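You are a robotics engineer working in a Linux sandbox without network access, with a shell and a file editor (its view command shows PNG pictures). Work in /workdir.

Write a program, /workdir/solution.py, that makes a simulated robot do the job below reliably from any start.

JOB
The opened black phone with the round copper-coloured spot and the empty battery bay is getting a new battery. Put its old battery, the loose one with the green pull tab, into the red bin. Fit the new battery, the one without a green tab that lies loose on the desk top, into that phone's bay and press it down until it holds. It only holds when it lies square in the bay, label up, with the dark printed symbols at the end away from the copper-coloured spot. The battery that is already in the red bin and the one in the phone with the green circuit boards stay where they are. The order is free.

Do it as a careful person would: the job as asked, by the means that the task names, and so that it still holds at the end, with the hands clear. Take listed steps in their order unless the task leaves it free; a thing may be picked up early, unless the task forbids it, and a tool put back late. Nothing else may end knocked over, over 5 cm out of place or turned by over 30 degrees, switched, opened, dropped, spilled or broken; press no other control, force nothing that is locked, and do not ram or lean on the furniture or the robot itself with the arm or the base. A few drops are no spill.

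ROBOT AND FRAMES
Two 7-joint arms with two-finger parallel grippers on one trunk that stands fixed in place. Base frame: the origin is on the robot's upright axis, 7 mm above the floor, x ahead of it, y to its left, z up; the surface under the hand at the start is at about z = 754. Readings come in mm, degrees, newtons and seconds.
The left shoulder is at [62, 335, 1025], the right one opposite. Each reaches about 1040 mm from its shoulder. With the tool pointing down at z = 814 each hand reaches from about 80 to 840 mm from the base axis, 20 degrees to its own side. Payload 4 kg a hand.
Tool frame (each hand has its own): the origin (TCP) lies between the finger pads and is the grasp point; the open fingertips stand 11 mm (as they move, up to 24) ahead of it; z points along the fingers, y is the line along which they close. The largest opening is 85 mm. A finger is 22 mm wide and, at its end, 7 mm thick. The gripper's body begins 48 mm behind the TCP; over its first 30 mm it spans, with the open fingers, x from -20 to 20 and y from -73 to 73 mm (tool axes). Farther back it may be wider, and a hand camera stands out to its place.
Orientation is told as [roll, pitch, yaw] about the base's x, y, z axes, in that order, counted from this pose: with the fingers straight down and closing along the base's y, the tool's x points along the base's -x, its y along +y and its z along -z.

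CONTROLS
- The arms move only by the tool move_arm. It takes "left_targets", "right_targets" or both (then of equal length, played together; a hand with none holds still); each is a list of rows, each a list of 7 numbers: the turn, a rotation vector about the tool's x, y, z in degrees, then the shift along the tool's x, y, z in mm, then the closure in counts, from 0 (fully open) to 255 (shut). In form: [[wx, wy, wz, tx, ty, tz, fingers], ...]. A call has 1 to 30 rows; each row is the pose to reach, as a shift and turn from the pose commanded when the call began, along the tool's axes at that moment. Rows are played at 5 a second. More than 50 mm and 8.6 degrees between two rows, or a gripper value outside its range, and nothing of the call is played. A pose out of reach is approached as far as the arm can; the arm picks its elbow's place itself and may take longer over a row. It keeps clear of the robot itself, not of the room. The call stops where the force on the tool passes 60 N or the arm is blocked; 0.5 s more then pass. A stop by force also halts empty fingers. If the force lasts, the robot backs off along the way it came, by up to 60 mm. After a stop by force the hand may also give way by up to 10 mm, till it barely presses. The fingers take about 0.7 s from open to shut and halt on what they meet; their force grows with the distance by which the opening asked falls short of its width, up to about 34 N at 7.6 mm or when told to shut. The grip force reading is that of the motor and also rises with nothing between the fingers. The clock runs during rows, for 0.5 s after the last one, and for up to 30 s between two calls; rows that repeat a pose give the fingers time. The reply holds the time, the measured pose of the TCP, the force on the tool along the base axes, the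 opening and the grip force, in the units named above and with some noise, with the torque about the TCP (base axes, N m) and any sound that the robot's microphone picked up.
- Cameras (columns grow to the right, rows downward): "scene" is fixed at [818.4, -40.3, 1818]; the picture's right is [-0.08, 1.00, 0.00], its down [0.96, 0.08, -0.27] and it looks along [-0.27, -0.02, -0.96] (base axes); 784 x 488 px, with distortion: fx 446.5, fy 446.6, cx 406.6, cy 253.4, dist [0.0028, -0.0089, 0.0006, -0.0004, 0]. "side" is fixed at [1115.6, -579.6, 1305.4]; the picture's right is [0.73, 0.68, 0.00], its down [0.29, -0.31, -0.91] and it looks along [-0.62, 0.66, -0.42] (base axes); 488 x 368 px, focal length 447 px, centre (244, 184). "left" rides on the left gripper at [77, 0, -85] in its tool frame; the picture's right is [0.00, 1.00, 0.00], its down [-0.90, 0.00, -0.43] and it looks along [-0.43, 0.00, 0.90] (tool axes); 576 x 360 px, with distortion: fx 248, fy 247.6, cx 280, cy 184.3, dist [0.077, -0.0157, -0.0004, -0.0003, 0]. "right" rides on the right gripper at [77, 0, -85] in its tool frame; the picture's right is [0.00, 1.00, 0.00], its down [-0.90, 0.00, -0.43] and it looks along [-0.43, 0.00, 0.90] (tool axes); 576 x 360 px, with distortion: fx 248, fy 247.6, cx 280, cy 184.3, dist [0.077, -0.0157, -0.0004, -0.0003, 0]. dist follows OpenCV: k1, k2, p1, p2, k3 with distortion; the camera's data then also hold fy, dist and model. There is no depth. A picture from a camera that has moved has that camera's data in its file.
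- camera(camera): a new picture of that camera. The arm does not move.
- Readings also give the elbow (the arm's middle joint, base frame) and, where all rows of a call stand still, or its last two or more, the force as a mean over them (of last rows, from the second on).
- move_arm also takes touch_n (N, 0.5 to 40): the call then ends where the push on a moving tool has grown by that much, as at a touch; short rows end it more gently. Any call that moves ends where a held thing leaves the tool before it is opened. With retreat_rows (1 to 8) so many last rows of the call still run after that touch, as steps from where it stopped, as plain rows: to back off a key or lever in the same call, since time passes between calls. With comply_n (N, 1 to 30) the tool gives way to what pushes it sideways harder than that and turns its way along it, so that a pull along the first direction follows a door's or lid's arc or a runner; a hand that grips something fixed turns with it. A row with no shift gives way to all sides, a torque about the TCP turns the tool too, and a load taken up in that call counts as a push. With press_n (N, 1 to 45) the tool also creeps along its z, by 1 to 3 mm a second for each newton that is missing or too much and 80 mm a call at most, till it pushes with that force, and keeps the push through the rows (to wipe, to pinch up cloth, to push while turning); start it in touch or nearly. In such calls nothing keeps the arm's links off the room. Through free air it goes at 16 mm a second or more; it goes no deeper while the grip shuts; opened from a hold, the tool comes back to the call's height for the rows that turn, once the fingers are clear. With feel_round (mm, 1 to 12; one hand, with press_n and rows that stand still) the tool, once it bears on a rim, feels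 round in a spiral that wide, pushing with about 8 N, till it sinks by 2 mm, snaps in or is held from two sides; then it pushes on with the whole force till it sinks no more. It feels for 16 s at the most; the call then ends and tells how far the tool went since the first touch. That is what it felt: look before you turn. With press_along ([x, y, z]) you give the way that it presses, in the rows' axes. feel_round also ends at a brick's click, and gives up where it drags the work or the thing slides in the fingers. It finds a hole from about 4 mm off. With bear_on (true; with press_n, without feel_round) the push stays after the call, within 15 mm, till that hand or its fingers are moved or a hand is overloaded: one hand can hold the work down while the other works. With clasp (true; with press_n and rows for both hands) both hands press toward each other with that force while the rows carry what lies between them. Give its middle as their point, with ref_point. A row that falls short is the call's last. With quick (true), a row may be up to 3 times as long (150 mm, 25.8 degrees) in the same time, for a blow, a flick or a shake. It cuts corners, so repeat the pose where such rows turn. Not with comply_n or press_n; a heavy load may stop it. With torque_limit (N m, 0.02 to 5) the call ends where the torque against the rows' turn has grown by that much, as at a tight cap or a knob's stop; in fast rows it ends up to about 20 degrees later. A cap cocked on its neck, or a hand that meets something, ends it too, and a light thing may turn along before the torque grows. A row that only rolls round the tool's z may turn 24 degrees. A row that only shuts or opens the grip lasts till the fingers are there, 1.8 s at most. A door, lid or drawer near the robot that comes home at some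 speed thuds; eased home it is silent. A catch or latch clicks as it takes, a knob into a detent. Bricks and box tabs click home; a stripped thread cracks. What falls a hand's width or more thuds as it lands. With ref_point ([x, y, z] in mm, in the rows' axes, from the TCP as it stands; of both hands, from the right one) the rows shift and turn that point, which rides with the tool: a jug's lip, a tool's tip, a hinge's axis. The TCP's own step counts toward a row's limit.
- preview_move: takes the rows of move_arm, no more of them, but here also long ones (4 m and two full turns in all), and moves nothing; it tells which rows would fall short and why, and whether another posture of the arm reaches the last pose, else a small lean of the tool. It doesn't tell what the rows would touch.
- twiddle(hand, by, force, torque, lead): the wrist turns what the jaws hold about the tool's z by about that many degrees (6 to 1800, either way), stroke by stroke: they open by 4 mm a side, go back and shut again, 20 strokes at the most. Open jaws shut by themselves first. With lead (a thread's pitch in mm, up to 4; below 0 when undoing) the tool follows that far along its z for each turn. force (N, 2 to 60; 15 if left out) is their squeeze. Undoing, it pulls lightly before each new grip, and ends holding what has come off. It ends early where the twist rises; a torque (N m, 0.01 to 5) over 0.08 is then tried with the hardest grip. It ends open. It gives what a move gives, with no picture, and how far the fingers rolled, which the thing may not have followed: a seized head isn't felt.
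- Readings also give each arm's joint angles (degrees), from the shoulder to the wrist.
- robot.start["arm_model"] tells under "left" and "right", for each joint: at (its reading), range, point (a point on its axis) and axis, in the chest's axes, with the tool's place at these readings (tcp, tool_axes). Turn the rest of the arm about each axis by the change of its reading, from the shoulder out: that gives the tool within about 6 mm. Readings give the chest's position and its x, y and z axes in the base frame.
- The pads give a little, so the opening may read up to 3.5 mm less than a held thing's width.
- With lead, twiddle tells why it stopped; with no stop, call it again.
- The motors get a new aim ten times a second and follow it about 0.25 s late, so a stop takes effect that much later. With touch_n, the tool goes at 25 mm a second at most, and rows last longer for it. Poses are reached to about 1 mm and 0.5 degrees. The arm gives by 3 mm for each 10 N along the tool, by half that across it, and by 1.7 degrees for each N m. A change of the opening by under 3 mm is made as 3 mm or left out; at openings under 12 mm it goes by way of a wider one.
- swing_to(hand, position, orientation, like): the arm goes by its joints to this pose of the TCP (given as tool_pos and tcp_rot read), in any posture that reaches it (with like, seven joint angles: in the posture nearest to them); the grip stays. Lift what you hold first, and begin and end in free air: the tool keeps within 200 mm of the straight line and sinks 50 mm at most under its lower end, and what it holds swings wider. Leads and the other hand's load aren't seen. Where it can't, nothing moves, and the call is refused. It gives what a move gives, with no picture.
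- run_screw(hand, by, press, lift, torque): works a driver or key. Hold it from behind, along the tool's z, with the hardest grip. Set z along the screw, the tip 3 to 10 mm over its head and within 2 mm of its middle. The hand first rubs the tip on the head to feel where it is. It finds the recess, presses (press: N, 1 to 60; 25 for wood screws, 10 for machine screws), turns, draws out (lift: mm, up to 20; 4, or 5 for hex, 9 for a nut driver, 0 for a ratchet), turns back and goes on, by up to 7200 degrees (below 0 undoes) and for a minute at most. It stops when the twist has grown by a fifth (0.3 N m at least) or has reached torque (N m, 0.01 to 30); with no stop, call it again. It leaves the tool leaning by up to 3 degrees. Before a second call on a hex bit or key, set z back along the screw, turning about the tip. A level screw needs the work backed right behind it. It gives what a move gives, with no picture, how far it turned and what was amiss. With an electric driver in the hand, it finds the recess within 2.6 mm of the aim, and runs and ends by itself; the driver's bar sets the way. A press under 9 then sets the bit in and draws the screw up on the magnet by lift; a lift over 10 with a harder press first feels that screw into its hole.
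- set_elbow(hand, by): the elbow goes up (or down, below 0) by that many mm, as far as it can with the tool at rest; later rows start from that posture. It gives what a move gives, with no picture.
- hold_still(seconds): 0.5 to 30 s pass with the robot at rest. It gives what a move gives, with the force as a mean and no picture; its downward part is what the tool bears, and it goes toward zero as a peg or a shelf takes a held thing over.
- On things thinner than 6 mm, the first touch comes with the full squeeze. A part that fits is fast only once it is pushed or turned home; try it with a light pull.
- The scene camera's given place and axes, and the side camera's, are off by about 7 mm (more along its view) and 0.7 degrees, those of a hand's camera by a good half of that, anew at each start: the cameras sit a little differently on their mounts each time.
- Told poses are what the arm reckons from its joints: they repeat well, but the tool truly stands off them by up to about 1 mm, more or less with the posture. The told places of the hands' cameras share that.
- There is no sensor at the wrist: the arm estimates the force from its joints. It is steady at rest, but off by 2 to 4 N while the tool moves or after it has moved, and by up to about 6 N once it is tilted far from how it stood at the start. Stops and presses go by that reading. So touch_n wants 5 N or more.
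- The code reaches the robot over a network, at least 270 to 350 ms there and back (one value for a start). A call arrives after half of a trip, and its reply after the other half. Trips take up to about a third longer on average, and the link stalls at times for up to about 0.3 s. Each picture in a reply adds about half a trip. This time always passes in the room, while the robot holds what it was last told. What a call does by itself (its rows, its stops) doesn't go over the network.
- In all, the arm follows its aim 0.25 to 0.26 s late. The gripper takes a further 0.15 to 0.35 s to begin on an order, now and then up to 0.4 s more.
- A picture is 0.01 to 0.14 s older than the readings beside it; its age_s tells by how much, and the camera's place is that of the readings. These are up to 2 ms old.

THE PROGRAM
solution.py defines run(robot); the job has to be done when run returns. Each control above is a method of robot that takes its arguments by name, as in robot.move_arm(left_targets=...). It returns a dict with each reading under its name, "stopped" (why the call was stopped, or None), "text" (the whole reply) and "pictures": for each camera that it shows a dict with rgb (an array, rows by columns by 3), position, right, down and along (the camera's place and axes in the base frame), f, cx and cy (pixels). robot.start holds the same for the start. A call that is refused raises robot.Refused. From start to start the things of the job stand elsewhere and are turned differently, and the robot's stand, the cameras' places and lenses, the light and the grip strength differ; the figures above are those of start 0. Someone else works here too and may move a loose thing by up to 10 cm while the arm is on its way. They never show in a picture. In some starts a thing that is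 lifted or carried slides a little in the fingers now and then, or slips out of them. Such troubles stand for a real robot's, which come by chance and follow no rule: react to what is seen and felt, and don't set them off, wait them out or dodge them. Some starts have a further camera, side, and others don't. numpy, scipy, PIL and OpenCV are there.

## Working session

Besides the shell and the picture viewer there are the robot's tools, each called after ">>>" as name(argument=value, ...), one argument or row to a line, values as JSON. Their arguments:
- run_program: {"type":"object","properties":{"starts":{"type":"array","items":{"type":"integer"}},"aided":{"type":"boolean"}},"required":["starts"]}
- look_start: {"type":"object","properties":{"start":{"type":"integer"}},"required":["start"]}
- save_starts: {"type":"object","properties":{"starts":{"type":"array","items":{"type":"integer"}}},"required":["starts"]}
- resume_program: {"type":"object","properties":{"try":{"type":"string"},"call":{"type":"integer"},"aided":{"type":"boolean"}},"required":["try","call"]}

Start 0 reads:
t: 0.0
left_tool_pos: [332.7, 176.3, 1181.0]
left_tcp_rot: [0.0, 0.0, 0.1]
left_force: [0.0, 0.0, 0.0]
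left_torque: [0.0, 0.0, 0.0]
left_gripper_width: 85.3
left_finger_force: 0.1
left_joint angles: [25.0, 0.4, -4.3, 81.4, 0.1, 98.2, 150.6]
left_elbow: [64.0, 333.9, 1446.0]
right_tool_pos: [339.9, -160.2, 1181.8]
right_tcp_rot: [0.0, 0.0, 0.1]
right_force: [0.0, 0.0, 0.0]
right_torque: [0.0, 0.0, 0.0]
right_gripper_width: 85.3
right_finger_force: 0.0
right_joint angles: [30.3, 2.2, -0.7, 79.4, 0.0, 98.4, 149.1]
right_elbow: [76.9, -326.2, 1445.1]
chest position: [-0.1, -0.0, 1024.7]
chest axes: [[1.0, 0.0005, 0.0], [-0.0005, 1.0, 0.0], [0.0, 0.0, 1.0]]
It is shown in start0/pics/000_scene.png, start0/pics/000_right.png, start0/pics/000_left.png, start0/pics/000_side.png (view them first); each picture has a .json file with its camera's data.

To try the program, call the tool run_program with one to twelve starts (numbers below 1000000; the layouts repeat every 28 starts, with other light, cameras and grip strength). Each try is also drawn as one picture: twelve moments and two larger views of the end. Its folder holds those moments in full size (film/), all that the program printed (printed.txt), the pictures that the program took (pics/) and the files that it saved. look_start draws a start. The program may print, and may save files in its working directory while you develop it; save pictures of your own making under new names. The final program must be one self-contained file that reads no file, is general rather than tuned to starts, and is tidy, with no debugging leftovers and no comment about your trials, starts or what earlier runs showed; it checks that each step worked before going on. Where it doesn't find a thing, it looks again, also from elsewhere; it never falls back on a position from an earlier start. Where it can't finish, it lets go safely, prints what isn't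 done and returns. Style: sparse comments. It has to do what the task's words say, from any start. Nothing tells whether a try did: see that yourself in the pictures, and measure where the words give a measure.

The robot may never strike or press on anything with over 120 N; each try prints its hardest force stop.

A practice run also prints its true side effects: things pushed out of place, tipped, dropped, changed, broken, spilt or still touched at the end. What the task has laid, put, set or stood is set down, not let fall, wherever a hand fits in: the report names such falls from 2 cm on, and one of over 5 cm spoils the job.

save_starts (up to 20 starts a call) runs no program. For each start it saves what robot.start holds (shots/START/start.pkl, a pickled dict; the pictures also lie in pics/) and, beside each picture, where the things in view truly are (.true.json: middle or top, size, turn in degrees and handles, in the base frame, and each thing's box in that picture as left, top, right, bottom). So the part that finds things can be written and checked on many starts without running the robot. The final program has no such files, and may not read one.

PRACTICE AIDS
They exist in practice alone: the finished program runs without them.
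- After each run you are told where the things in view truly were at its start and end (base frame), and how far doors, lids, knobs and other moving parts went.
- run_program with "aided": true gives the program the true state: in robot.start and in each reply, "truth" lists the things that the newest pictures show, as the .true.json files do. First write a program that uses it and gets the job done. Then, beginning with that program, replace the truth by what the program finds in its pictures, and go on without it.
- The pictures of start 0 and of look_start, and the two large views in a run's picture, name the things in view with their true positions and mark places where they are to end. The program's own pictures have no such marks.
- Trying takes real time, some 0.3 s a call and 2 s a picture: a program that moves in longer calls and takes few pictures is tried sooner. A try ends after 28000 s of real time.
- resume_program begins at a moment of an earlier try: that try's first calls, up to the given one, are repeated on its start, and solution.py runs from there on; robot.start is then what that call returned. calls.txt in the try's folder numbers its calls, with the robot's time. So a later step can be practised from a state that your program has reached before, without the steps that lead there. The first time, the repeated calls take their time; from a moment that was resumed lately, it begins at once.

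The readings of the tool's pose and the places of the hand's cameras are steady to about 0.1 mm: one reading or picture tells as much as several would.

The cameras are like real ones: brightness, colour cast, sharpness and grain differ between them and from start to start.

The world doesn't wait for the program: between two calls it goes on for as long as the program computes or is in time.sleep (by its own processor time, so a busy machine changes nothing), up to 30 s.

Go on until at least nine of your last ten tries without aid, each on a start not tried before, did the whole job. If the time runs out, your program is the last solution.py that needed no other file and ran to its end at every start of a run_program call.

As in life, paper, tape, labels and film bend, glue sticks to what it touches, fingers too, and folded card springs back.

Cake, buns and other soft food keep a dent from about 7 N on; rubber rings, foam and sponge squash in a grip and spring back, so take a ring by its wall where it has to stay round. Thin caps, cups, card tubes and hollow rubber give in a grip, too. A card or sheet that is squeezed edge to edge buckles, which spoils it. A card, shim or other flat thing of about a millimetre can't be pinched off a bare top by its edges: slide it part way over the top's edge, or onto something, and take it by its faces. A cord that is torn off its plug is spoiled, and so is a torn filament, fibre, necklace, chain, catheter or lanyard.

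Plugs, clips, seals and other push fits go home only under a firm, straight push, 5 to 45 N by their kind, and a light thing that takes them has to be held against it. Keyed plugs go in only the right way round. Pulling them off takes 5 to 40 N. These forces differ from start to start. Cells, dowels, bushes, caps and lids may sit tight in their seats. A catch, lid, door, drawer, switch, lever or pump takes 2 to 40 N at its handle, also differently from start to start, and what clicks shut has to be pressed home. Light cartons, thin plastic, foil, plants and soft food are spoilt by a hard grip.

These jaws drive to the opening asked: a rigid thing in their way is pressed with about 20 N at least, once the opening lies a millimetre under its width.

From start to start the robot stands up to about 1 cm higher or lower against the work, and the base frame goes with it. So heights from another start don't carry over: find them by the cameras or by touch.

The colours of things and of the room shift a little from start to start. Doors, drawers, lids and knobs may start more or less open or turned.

```bash
cd /workdir; ls -laR . | head -50; cat start0/pics/*.json; nproc; free -g; python3 -c "import cv2, numpy, scipy; print(cv2.__version__, numpy.__version__, scipy.__version__)"
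```

```text
.:
total 16
drwxr-xr-x  4 agent agent 4096 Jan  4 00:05 .
drwxr-xr-x 22 root  root  4096 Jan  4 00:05 ..
drwxr-xr-x  2 agent agent 4096 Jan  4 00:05 pics
drwxr-xr-x  3 agent agent 4096 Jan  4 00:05 start0

./pics:
total 8
drwxr-xr-x 2 agent agent 4096 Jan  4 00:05 .
drwxr-xr-x 4 agent agent 4096 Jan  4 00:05 ..

./start0:
total 12
drwxr-xr-x 3 agent agent 4096 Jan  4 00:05 .
drwxr-xr-x 4 agent agent 4096 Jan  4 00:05 ..
drwxr-xr-x 2 agent agent 4096 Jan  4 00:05 pics

./start0/pics:
total 1576
drwxr-xr-x 2 agent agent   4096 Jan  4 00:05 .
drwxr-xr-x 3 agent agent   4096 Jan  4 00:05 ..
-rw-r--r-- 1 agent agent    270 Jan  1  1970 000_left.json
-rw-r--r-- 1 agent agent 332675 Jan  1  1970 000_left.png
-rw-r--r-- 1 agent agent    270 Jan  1  1970 000_right.json
-rw-r--r-- 1 agent agent 333064 Jan  1  1970 000_right.png
-rw-r--r-- 1 agent agent    274 Jan  1  1970 000_scene.json
-rw-r--r-- 1 agent agent 605873 Jan  1  1970 000_scene.png
-rw-r--r-- 1 agent agent    197 Jan  1  1970 000_side.json
-rw-r--r-- 1 agent agent 310023 Jan  1  1970 000_side.png
{"position": [254.5, 176.1, 1265.4], "right": [0.0001, 1.0, 0.0005], "down": [0.9024, -0.0003, 0.431], "along": [0.431, 0.0005, -0.9024], "f": 248.0, "cx": 280.0, "cy": 184.3, "fy": 247.6, "dist": [0.077, -0.0157, -0.0004, -0.0003, 0], "model": "radial", "age_s": 0.036}{"position": [263.4, -160.8, 1266.3], "right": [-0.0015, 1.0, 0.0], "down": [0.9026, 0.0014, 0.4306], "along": [0.4306, 0.0006, -0.9026], "f": 248.0, "cx": 280.0, "cy": 184.3, "fy": 247.6, "dist": [0.077, -0.0157, -0.0004, -0.0003, 0], "model": "radial", "age_s": 0.053}{"position": [818.4, -40.3, 1818.0], "right": [-0.0838, 0.9965, 0.0], "down": [0.9583, 0.0806, -0.2741], "along": [-0.2731, -0.023, -0.9617], "f": 446.5, "cx": 406.6, "cy": 253.4, "fy":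 446.6, "dist": [0.0028, -0.0089, 0.0006, -0.0004, 0], "model": "radial", "age_s": 0.024}{"position": [1115.6, -579.6, 1305.4], "right": [0.7307, 0.6827, 0.0], "down": [0.2872, -0.3074, -0.9072], "along": [-0.6194, 0.6629, -0.4207], "f": 447.4, "cx": 244.0, "cy": 184.0, "age_s": 0.048}2
               total        used        free      shared  buff/cache   available
Mem:               3           0           3           0           0           3
Swap:              0           0           0
4.12.0 2.3.5 1.16.1
```

View /workdir/start0/pics/000_scene.png

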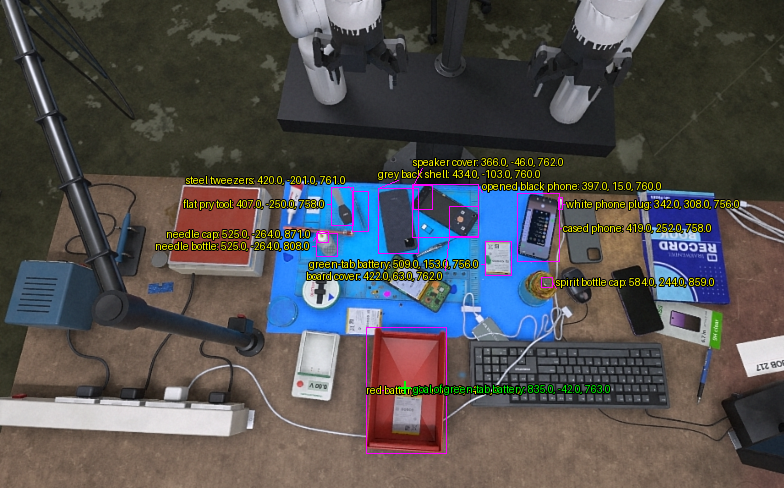

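View /workdir/start0/pics/000_right.png

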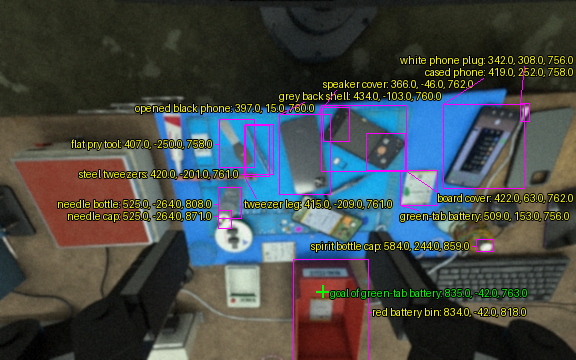

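View /workdir/start0/pics/000_left.png

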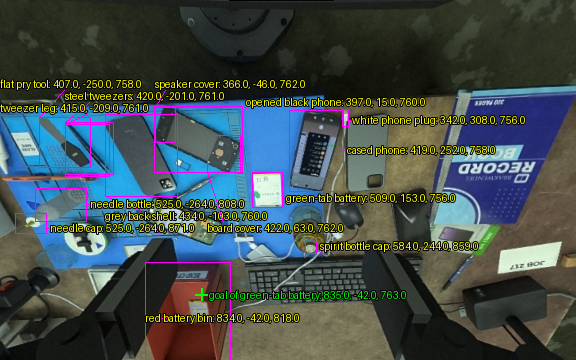

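View /workdir/start0/pics/000_side.png

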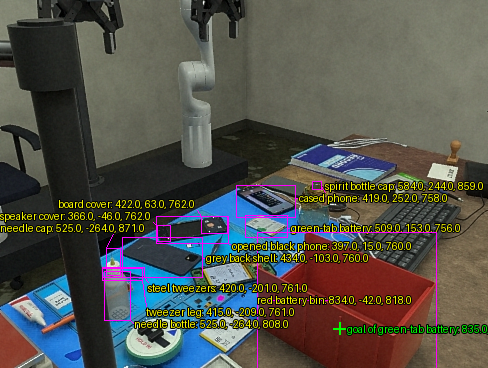

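>>> save_starts(
  starts=[0,1,2,3,4,5,6,7,8,9,10,11,12,13],
)

```text
shots/0: start.pkl, pics/000_scene.true.json, pics/000_right.true.json, pics/000_left.true.json, pics/000_side.true.json
shots/1: start.pkl, pics/000_scene.true.json, pics/000_right.true.json, pics/000_left.true.json, pics/000_side.true.json
shots/2: start.pkl, pics/000_scene.true.json, pics/000_right.true.json, pics/000_left.true.json, pics/000_side.true.json
shots/3: start.pkl, pics/000_scene.true.json, pics/000_right.true.json, pics/000_left.true.json, pics/000_side.true.json
shots/4: start.pkl, pics/000_scene.true.json, pics/000_right.true.json, pics/000_left.true.json, pics/000_side.true.json
shots/5: start.pkl, pics/000_scene.true.json, pics/000_right.true.json, pics/000_left.true.json, pics/000_side.true.json
shots/6: start.pkl, pics/000_scene.true.json, pics/000_right.true.json, pics/000_left.true.json, pics/000_side.true.json
shots/7: start.pkl, pics/000_scene.true.json, pics/000_right.true.json, pics/000_left.true.json, pics/000_side.true.json
shots/8: start.pkl, pics/000_scene.true.json, pics/000_right.true.json, pics/000_left.true.json, pics/000_side.true.json
shots/9: start.pkl, pics/000_scene.true.json, pics/000_right.true.json, pics/000_left.true.json, pics/000_side.true.json
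shots/10: start.pkl, pics/000_scene.true.json, pics/000_right.true.json, pics/000_left.true.json, pics/000_side.true.json
shots/11: start.pkl, pics/000_scene.true.json, pics/000_right.true.json, pics/000_left.true.json, pics/000_side.true.json
shots/12: start.pkl, pics/000_scene.true.json, pics/000_right.true.json, pics/000_left.true.json, pics/000_side.true.json
shots/13: start.pkl, pics/000_scene.true.json, pics/000_right.true.json, pics/000_left.true.json, pics/000_side.true.json
```

```bash
cd /workdir; ls -R shots | head -40; cat shots/0/pics/*scene*.true.json
```

```text
shots:
0
1
10
11
12
13
2
3
4
5
6
7
8
9

shots/0:
pics
start.pkl

shots/0/pics:
000_left.json
000_left.png
000_left.true.json
000_right.json
000_right.png
000_right.true.json
000_scene.json
000_scene.png
000_scene.true.json
000_side.json
000_side.png
000_side.true.json

shots/1:
pics
start.pkl

shots/1/pics:
000_left.json
{"time_s": 0.0, "things": [{"name": "green-tab battery", "centre": [509.0, 153.0, 756.0], "size": [62.0, 84.0, 4.0], "yaw": -87.0, "tilt": 0, "foot_top_z": [754.0, 758.0], "box": [485, 241, 511, 275]}, {"name": "red battery bin", "centre": [834.0, -42.0, 818.0], "size": [150.0, 235.0, 125.0], "yaw": -88.0, "tilt": 1, "foot_top_z": [754.0, 883.0], "handles": [[720.0, -46.0, 819.0]], "box": [366, 327, 446, 453]}, {"name": "opened black phone", "centre": [397.0, 15.0, 760.0], "size": [73.0, 162.0, 7.0], "yaw": -27.0, "tilt": 0, "foot_top_z": [756.0, 763.0], "box": [412, 184, 478, 237]}, {"name": "needle cap", "centre": [525.0, -264.0, 871.0], "size": [22.0, 22.0, 45.0], "yaw": -87.0, "tilt": 0, "foot_top_z": [849.0, 894.0], "box": [317, 231, 328, 242]}, {"name": "spirit bottle cap", "centre": [584.0, 244.0, 859.0], "size": [22.0, 22.0, 12.0], "yaw": -87.0, "tilt": 0, "foot_top_z": [853.0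, 865.0], "box": [541, 277, 552, 287]}, {"name": "steel tweezers", "centre": [420.0, -201.0, 761.0], "size": [5.0, 120.0, 9.0], "yaw": -65.0, "tilt": 0, "foot_top_z": [756.0, 766.0], "box": [352, 191, 368, 231]}, {"name": "tweezer leg", "centre": [415.0, -209.0, 761.0], "moves": "turns", "axis": [-0.01, 0.0, 1.0], "pivot": [368.0, -228.0, 760.0], "now": -0.0, "shut_open": [0.0, 4.0]}, {"name": "grey back shell", "centre": [434.0, -103.0, 760.0], "size": [77.0, 166.0, 8.0], "yaw": -75.0, "tilt": 0, "foot_top_z": [756.0, 764.0], "box": [378, 188, 418, 253]}, {"name": "speaker cover", "centre": [366.0, -46.0, 762.0], "size": [68.0, 22.0, 1.0], "yaw": -27.0, "tilt": 0, "foot_top_z": [762.0, 763.0], "box": [413, 185, 432, 209]}, {"name": "needle bottle", "centre": [525.0, -264.0, 808.0], "size": [38.0, 38.0, 103.0], "yaw": -87.0, "tilt": 0, "foot_top_z": [756.0, 859.0], "box": [316, 233, 337, 256]}, {"name": "cased phone", "centre": [419.0, 252.0, 758.0], "size": [78.0, 9.0, 167.0], "yaw": -99.0, "tilt": 90, "foot_top_z": [754.0, 763.0], "box": [517, 193, 559, 261]}, {"name": "flat pry tool", "centre": [407.0, -250.0, 758.0], "size": [32.0, 107.0, 3.0], "yaw": -61.0, "tilt": 0, "foot_top_z": [756.0, 759.0], "box": [331, 187, 353, 225]}, {"name": "board cover", "centre": [422.0, 63.0, 762.0], "size": [68.0, 48.0, 1.0], "yaw": -27.0, "tilt": 0, "foot_top_z": [762.0, 763.0], "box": [449, 206, 478, 236]}, {"name": "white phone plug", "centre": [342.0, 308.0, 756.0], "size": [10.0, 6.0, 23.0], "yaw": 96.0, "tilt": 90, "foot_top_z": [753.0, 759.0], "box": [558, 197, 562, 209]}]}
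```

```bash
cd /workdir; cat > /tmp/t.py <<'E'
import json,glob,pickle
for s in range(14):
    seen={}
    for f in glob.glob(f'shots/{s}/pics/*.true.json'):
        for t in json.load(open(f))['things']:
            seen[t['name']]=t
    print(s, [n for n in seen if 'batt' in n])
    for n,t in seen.items():
        if 'batt' in n or 'opened' in n or 'board cover' in n: print('   ',n,t['centre'],t.get('size'),t.get('yaw'),t.get('foot_top_z'))
d=pickle.load(open('shots/0/start.pkl','rb'))
for k,v in d.items():
    if k!='pictures': print(k,v)
for k,v in d['pictures'].items(): print(k,{a:(b if a!='rgb' else b.shape) for a,b in v.items()})
E
python3 /tmp/t.py
python3 -c "
import cv2,numpy as np
ims=[cv2.resize(cv2.imread(f'shots/{s}/pics/000_scene.png')[150:480,200:640],None,fx=1.5,fy=1.5,interpolation=cv2.INTER_CUBIC) for s in range(9)]
cv2.imwrite('/tmp/m.png',np.vstack([np.hstack(ims[i*3:i*3+3]) for i in range(3)]))
"
```

```text
0 ['green-tab battery', 'red battery bin']
    green-tab battery [509.0, 153.0, 756.0] [62.0, 84.0, 4.0] -87.0 [754.0, 758.0]
    red battery bin [834.0, -42.0, 818.0] [150.0, 235.0, 125.0] -88.0 [754.0, 883.0]
    opened black phone [397.0, 15.0, 760.0] [73.0, 162.0, 7.0] -27.0 [756.0, 763.0]
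    board cover [422.0, 63.0, 762.0] [68.0, 48.0, 1.0] -27.0 [762.0, 763.0]
1 ['green-tab battery', 'red battery bin']
    green-tab battery [513.0, 133.0, 759.0] [62.0, 84.0, 4.0] -93.0 [756.0, 761.0]
    red battery bin [819.0, -92.0, 821.0] [150.0, 235.0, 125.0] -94.0 [757.0, 885.0]
    opened black phone [389.0, 6.0, 762.0] [73.0, 162.0, 7.0] -33.0 [759.0, 766.0]
    board cover [419.0, 52.0, 765.0] [68.0, 48.0, 1.0] -33.0 [765.0, 766.0]
2 ['green-tab battery', 'red battery bin', 'green battery pull tab']
    green-tab battery [535.0, 158.0, 755.0] [62.0, 84.0, 4.0] -87.0 [753.0, 757.0]
    red battery bin [860.0, -38.0, 817.0] [150.0, 235.0, 125.0] -88.0 [753.0, 882.0]
    opened black phone [423.0, 19.0, 758.0] [73.0, 162.0, 7.0] -27.0 [755.0, 762.0]
    board cover [448.0, 68.0, 761.0] [68.0, 48.0, 1.0] -27.0 [761.0, 762.0]
    green battery pull tab [543.0, 134.0, 758.0] None None None
3 ['green-tab battery', 'red battery bin']
    green-tab battery [497.0, 156.0, 759.0] [62.0, 84.0, 4.0] -92.0 [757.0, 761.0]
    red battery bin [805.0, -66.0, 821.0] [150.0, 235.0, 125.0] -93.0 [757.0, 886.0]
    opened black phone [374.0, 27.0, 762.0] [73.0, 162.0, 7.0] -32.0 [759.0, 766.0]
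4 ['green-tab battery', 'red battery bin', 'green battery pull tab']
    green-tab battery [514.0, 200.0, 766.0] [62.0, 84.0, 4.0] -87.0 [764.0, 769.0]
    red battery bin [839.0, 3.0, 829.0] [150.0, 235.0, 125.0] -88.0 [765.0, 893.0]
    opened black phone [402.0, 62.0, 770.0] [73.0, 162.0, 7.0] -28.0 [767.0, 773.0]
    board cover [427.0, 110.0, 773.0] [68.0, 48.0, 1.0] -28.0 [772.0, 774.0]
    green battery pull tab [522.0, 177.0, 770.0] None None None
5 ['green-tab battery', 'red battery bin', 'green battery pull tab']
    green-tab battery [487.0, 116.0, 760.0] [62.0, 84.0, 4.0] -94.0 [758.0, 762.0]
    red battery bin [788.0, -115.0, 823.0] [150.0, 235.0, 125.0] -95.0 [759.0, 887.0]
    opened black phone [361.0, -9.0, 764.0] [73.0, 162.0, 7.0] -34.0 [760.0, 767.0]
    board cover [391.0, 36.0, 767.0] [68.0, 48.0, 1.0] -34.0 [766.0, 767.0]
    green battery pull tab [493.0, 92.0, 763.0] None None None
6 ['green-tab battery', 'red battery bin', 'green battery pull tab']
    green-tab battery [502.0, 183.0, 757.0] [62.0, 84.0, 4.0] -90.0 [755.0, 759.0]
    red battery bin [820.0, -25.0, 819.0] [150.0, 235.0, 125.0] -91.0 [755.0, 884.0]
    opened black phone [385.0, 49.0, 761.0] [73.0, 162.0, 7.0] -30.0 [757.0, 764.0]
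    board cover [412.0, 97.0, 763.0] [68.0, 48.0, 1.0] -30.0 [763.0, 764.0]
    green battery pull tab [510.0, 159.0, 760.0] None None None
7 ['green-tab battery', 'red battery bin']
    green-tab battery [525.0, 154.0, 765.0] [62.0, 84.0, 4.0] -89.0 [762.0, 767.0]
    red battery bin [844.0, -52.0, 827.0] [150.0, 235.0, 125.0] -90.0 [763.0, 891.0]
    opened black phone [409.0, 19.0, 768.0] [73.0, 162.0, 7.0] -29.0 [765.0, 772.0]
8 ['green-tab battery', 'red battery bin']
    green-tab battery [502.0, 182.0, 770.0] [62.0, 84.0, 4.0] -90.0 [767.0, 772.0]
    red battery bin [817.0, -29.0, 832.0] [150.0, 235.0, 125.0] -91.0 [768.0, 896.0]
    opened black phone [383.0, 50.0, 773.0] [73.0, 162.0, 7.0] -30.0 [770.0, 777.0]
9 ['green-tab battery', 'red battery bin', 'green battery pull tab']
    green-tab battery [486.0, 171.0, 760.0] [62.0, 84.0, 4.0] -85.0 [757.0, 762.0]
    red battery bin [819.0, -13.0, 822.0] [150.0, 235.0, 125.0] -86.0 [758.0, 886.0]
    opened black phone [380.0, 29.0, 763.0] [73.0, 162.0, 7.0] -25.0 [760.0, 767.0]
    green battery pull tab [496.0, 148.0, 763.0] None None None
    board cover [403.0, 78.0, 766.0] [68.0, 48.0, 1.0] -25.0 [766.0, 767.0]
10 ['green-tab battery', 'red battery bin']
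    green-tab battery [511.0, 173.0, 767.0] [62.0, 84.0, 4.0] -86.0 [764.0, 769.0]
    red battery bin [841.0, -16.0, 829.0] [150.0, 235.0, 125.0] -87.0 [765.0, 893.0]
    opened black phone [403.0, 32.0, 770.0] [73.0, 162.0, 7.0] -26.0 [767.0, 774.0]
    board cover [427.0, 81.0, 773.0] [68.0, 48.0, 1.0] -26.0 [773.0, 774.0]
11 ['green-tab battery', 'red battery bin', 'green battery pull tab']
    green-tab battery [494.0, 152.0, 763.0] [62.0, 84.0, 4.0] -90.0 [761.0, 765.0]
    red battery bin [811.0, -56.0, 825.0] [150.0, 235.0, 125.0] -90.0 [761.0, 890.0]
    opened black phone [377.0, 18.0, 766.0] [73.0, 162.0, 7.0] -30.0 [763.0, 770.0]
    board cover [404.0, 66.0, 769.0] [68.0, 48.0, 1.0] -30.0 [769.0, 770.0]
    green battery pull tab [501.0, 128.0, 766.0] None None None
12 ['green-tab battery', 'red battery bin', 'green battery pull tab']
    green-tab battery [548.0, 184.0, 762.0] [62.0, 84.0, 4.0] -93.0 [760.0, 765.0]
    red battery bin [851.0, -44.0, 825.0] [150.0, 235.0, 125.0] -94.0 [761.0, 889.0]
    opened black phone [423.0, 58.0, 766.0] [73.0, 162.0, 7.0] -33.0 [763.0, 769.0]
    board cover [453.0, 104.0, 769.0] [68.0, 48.0, 1.0] -33.0 [768.0, 770.0]
    green battery pull tab [554.0, 160.0, 766.0] None None None
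13 ['green-tab battery', 'red battery bin']
    green-tab battery [530.0, 111.0, 763.0] [62.0, 84.0, 4.0] -96.0 [761.0, 765.0]
    red battery bin [821.0, -133.0, 825.0] [150.0, 235.0, 125.0] -97.0 [761.0, 890.0]
    opened black phone [398.0, -9.0, 766.0] [73.0, 162.0, 7.0] -36.0 [763.0, 770.0]
stopped None
text t: 0.0
left_tool_pos: [332.7, 176.3, 1181.0]
left_tcp_rot: [0.0, 0.0, 0.1]
left_force: [0.0, 0.0, 0.0]
left_torque: [0.0, 0.0, 0.0]
left_gripper_width: 85.3
left_finger_force: 0.1
left_joint angles: [25.0, 0.4, -4.3, 81.4, 0.1, 98.2, 150.6]
left_elbow: [64.0, 333.9, 1446.0]
right_tool_pos: [339.9, -160.2, 1181.8]
right_tcp_rot: [0.0, 0.0, 0.1]
right_force: [0.0, 0.0, 0.0]
right_torque: [0.0, 0.0, 0.0]
right_gripper_width: 85.3
right_finger_force: 0.0
right_joint angles: [30.3, 2.2, -0.7, 79.4, 0.0, 98.4, 149.1]
right_elbow: [76.9, -326.2, 1445.1]
chest position: [-0.1, -0.0, 1024.7]
chest axes: [[1.0, 0.0005, 0.0], [-0.0005, 1.0, 0.0], [0.0, 0.0, 1.0]]
t 0.0
left_tool_pos [332.7, 176.3, 1181.0]
left_tcp_rot [0.0, 0.0, 0.1]
left_force [0.0, 0.0, 0.0]
left_torque [0.0, 0.0, 0.0]
left_gripper_width 85.3
left_finger_force 0.1
left_joint angles [25.0, 0.4, -4.3, 81.4, 0.1, 98.2, 150.6]
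left_elbow [64.0, 333.9, 1446.0]
right_tool_pos [339.9, -160.2, 1181.8]
right_tcp_rot [0.0, 0.0, 0.1]
right_force [0.0, 0.0, 0.0]
right_torque [0.0, 0.0, 0.0]
right_gripper_width 85.3
right_finger_force 0.0
right_joint angles [30.3, 2.2, -0.7, 79.4, 0.0, 98.4, 149.1]
right_elbow [76.9, -326.2, 1445.1]
chest position [-0.1, -0.0, 1024.7]
chest axes [[1.0, 0.0005, 0.0], [-0.0005, 1.0, 0.0], [0.0, 0.0, 1.0]]
arm_model {'left': {'at': [25.02, 0.38, -4.3, 81.41, 0.08, 98.19, 150.65], 'range': [[-175.0, 175.0], [-126.0, 126.0], [-175.0, 175.0], [2.0, 145.0], [-175.0, 175.0], [-117.0, 117.0], [-175.0, 175.0]], 'point': [[60.0, 330.0, -128.4], [62.3, 334.9, 0.0], [66.2, 340.1, 210.4], [64.4, 333.9, 420.8], [241.1, 227.4, 450.5], [332.5, 175.9, 465.6], [332.5, 175.8, 298.2]], 'axis': [[0.0, 0.0, -1.0], [0.423, 0.9061, 0.0], [0.006, -0.0028, 1.0], [0.4897, 0.8719, -0.0005], [0.863, -0.4846, 0.1428], [0.4895, 0.872, 0.0009], [0.0006, 0.0006, -1.0]], 'slides': [False, False, False, False, False, False, False], 'tcp': [332.6, 175.9, 156.1], 'tool_axes': [[-1.0, -0.0008, -0.0006], [-0.0008, 1.0, 0.0006], [0.0006, 0.0006, -1.0]]}, 'right': {'at': [30.3, 2.24, -0.73, 79.36, 0.03, 98.4, 149.08], 'range': [[-175.0, 175.0], [-126.0, 126.0], [-175.0, 175.0], [2.0, 145.0], [-175.0, 175.0], [-117.0, 117.0], [-175.0, 175.0]], 'point': [[60.0, -330.0, -128.4], [62.7, -334.6, 0.0], [73.0, -336.0, 210.2], [76.8, -326.4, 420.4], [250.2, -214.6, 450.9], [339.9, -160.5, 466.4], [339.9, -160.3, 298.9]], 'axis': [[0.0, 0.0, 1.0], [-0.5046, 0.8634, 0.0], [-0.0337, -0.0197, -0.9992], [-0.5155, 0.8569, 0.0005], [-0.8477, -0.5099, -0.1461], [-0.5155, 0.8569, -0.0001], [-0.0001, 0.0, 1.0]], 'slides': [False, False, False, False, False, False, False], 'tcp': [339.9, -160.3, 156.9], 'tool_axes': [[-1.0, -0.0019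, -0.0001], [-0.0019, 1.0, 0.0], [0.0001, 0.0, -1.0]]}}
scene {'position': array([ 818.4,  -40.3, 1818. ]), 'right': array([-0.0838,  0.9965,  0.    ]), 'down': array([ 0.9583,  0.0806, -0.2741]), 'along': array([-0.2731, -0.023 , -0.9617]), 'f': 446.5, 'cx': 406.6, 'cy': 253.4, 'fy': 446.6, 'dist': array([ 0.0028, -0.0089,  0.0006, -0.0004,  0.    ]), 'model': 'radial', 'age_s': 0.024, 'rgb': (488, 784, 3)}
right {'position': array([ 263.4, -160.8, 1266.3]), 'right': array([-0.0015,  1.    ,  0.    ]), 'down': array([0.9026, 0.0014, 0.4306]), 'along': array([ 4.306e-01,  6.000e-04, -9.026e-01]), 'f': 248.0, 'cx': 280.0, 'cy': 184.3, 'fy': 247.6, 'dist': array([ 0.077 , -0.0157, -0.0004, -0.0003,  0.    ]), 'model': 'radial', 'age_s': 0.053, 'rgb': (360, 576, 3)}
left {'position': array([ 254.5,  176.1, 1265.4]), 'right': array([1.e-04, 1.e+00, 5.e-04]), 'down': array([ 9.024e-01, -3.000e-04,  4.310e-01]), 'along': array([ 4.310e-01,  5.000e-04, -9.024e-01]), 'f': 248.0, 'cx': 280.0, 'cy': 184.3, 'fy': 247.6, 'dist': array([ 0.077 , -0.0157, -0.0004, -0.0003,  0.    ]), 'model': 'radial', 'age_s': 0.036, 'rgb': (360, 576, 3)}
side {'position': array([1115.6, -579.6, 1305.4]), 'right': array([0.7307, 0.6827, 0.    ]), 'down': array([ 0.2872, -0.3074, -0.9072]), 'along': array([-0.6194,  0.6629, -0.4207]), 'f': 447.4, 'cx': 244.0, 'cy': 184.0, 'age_s': 0.048, 'rgb': (368, 488, 3)}
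```

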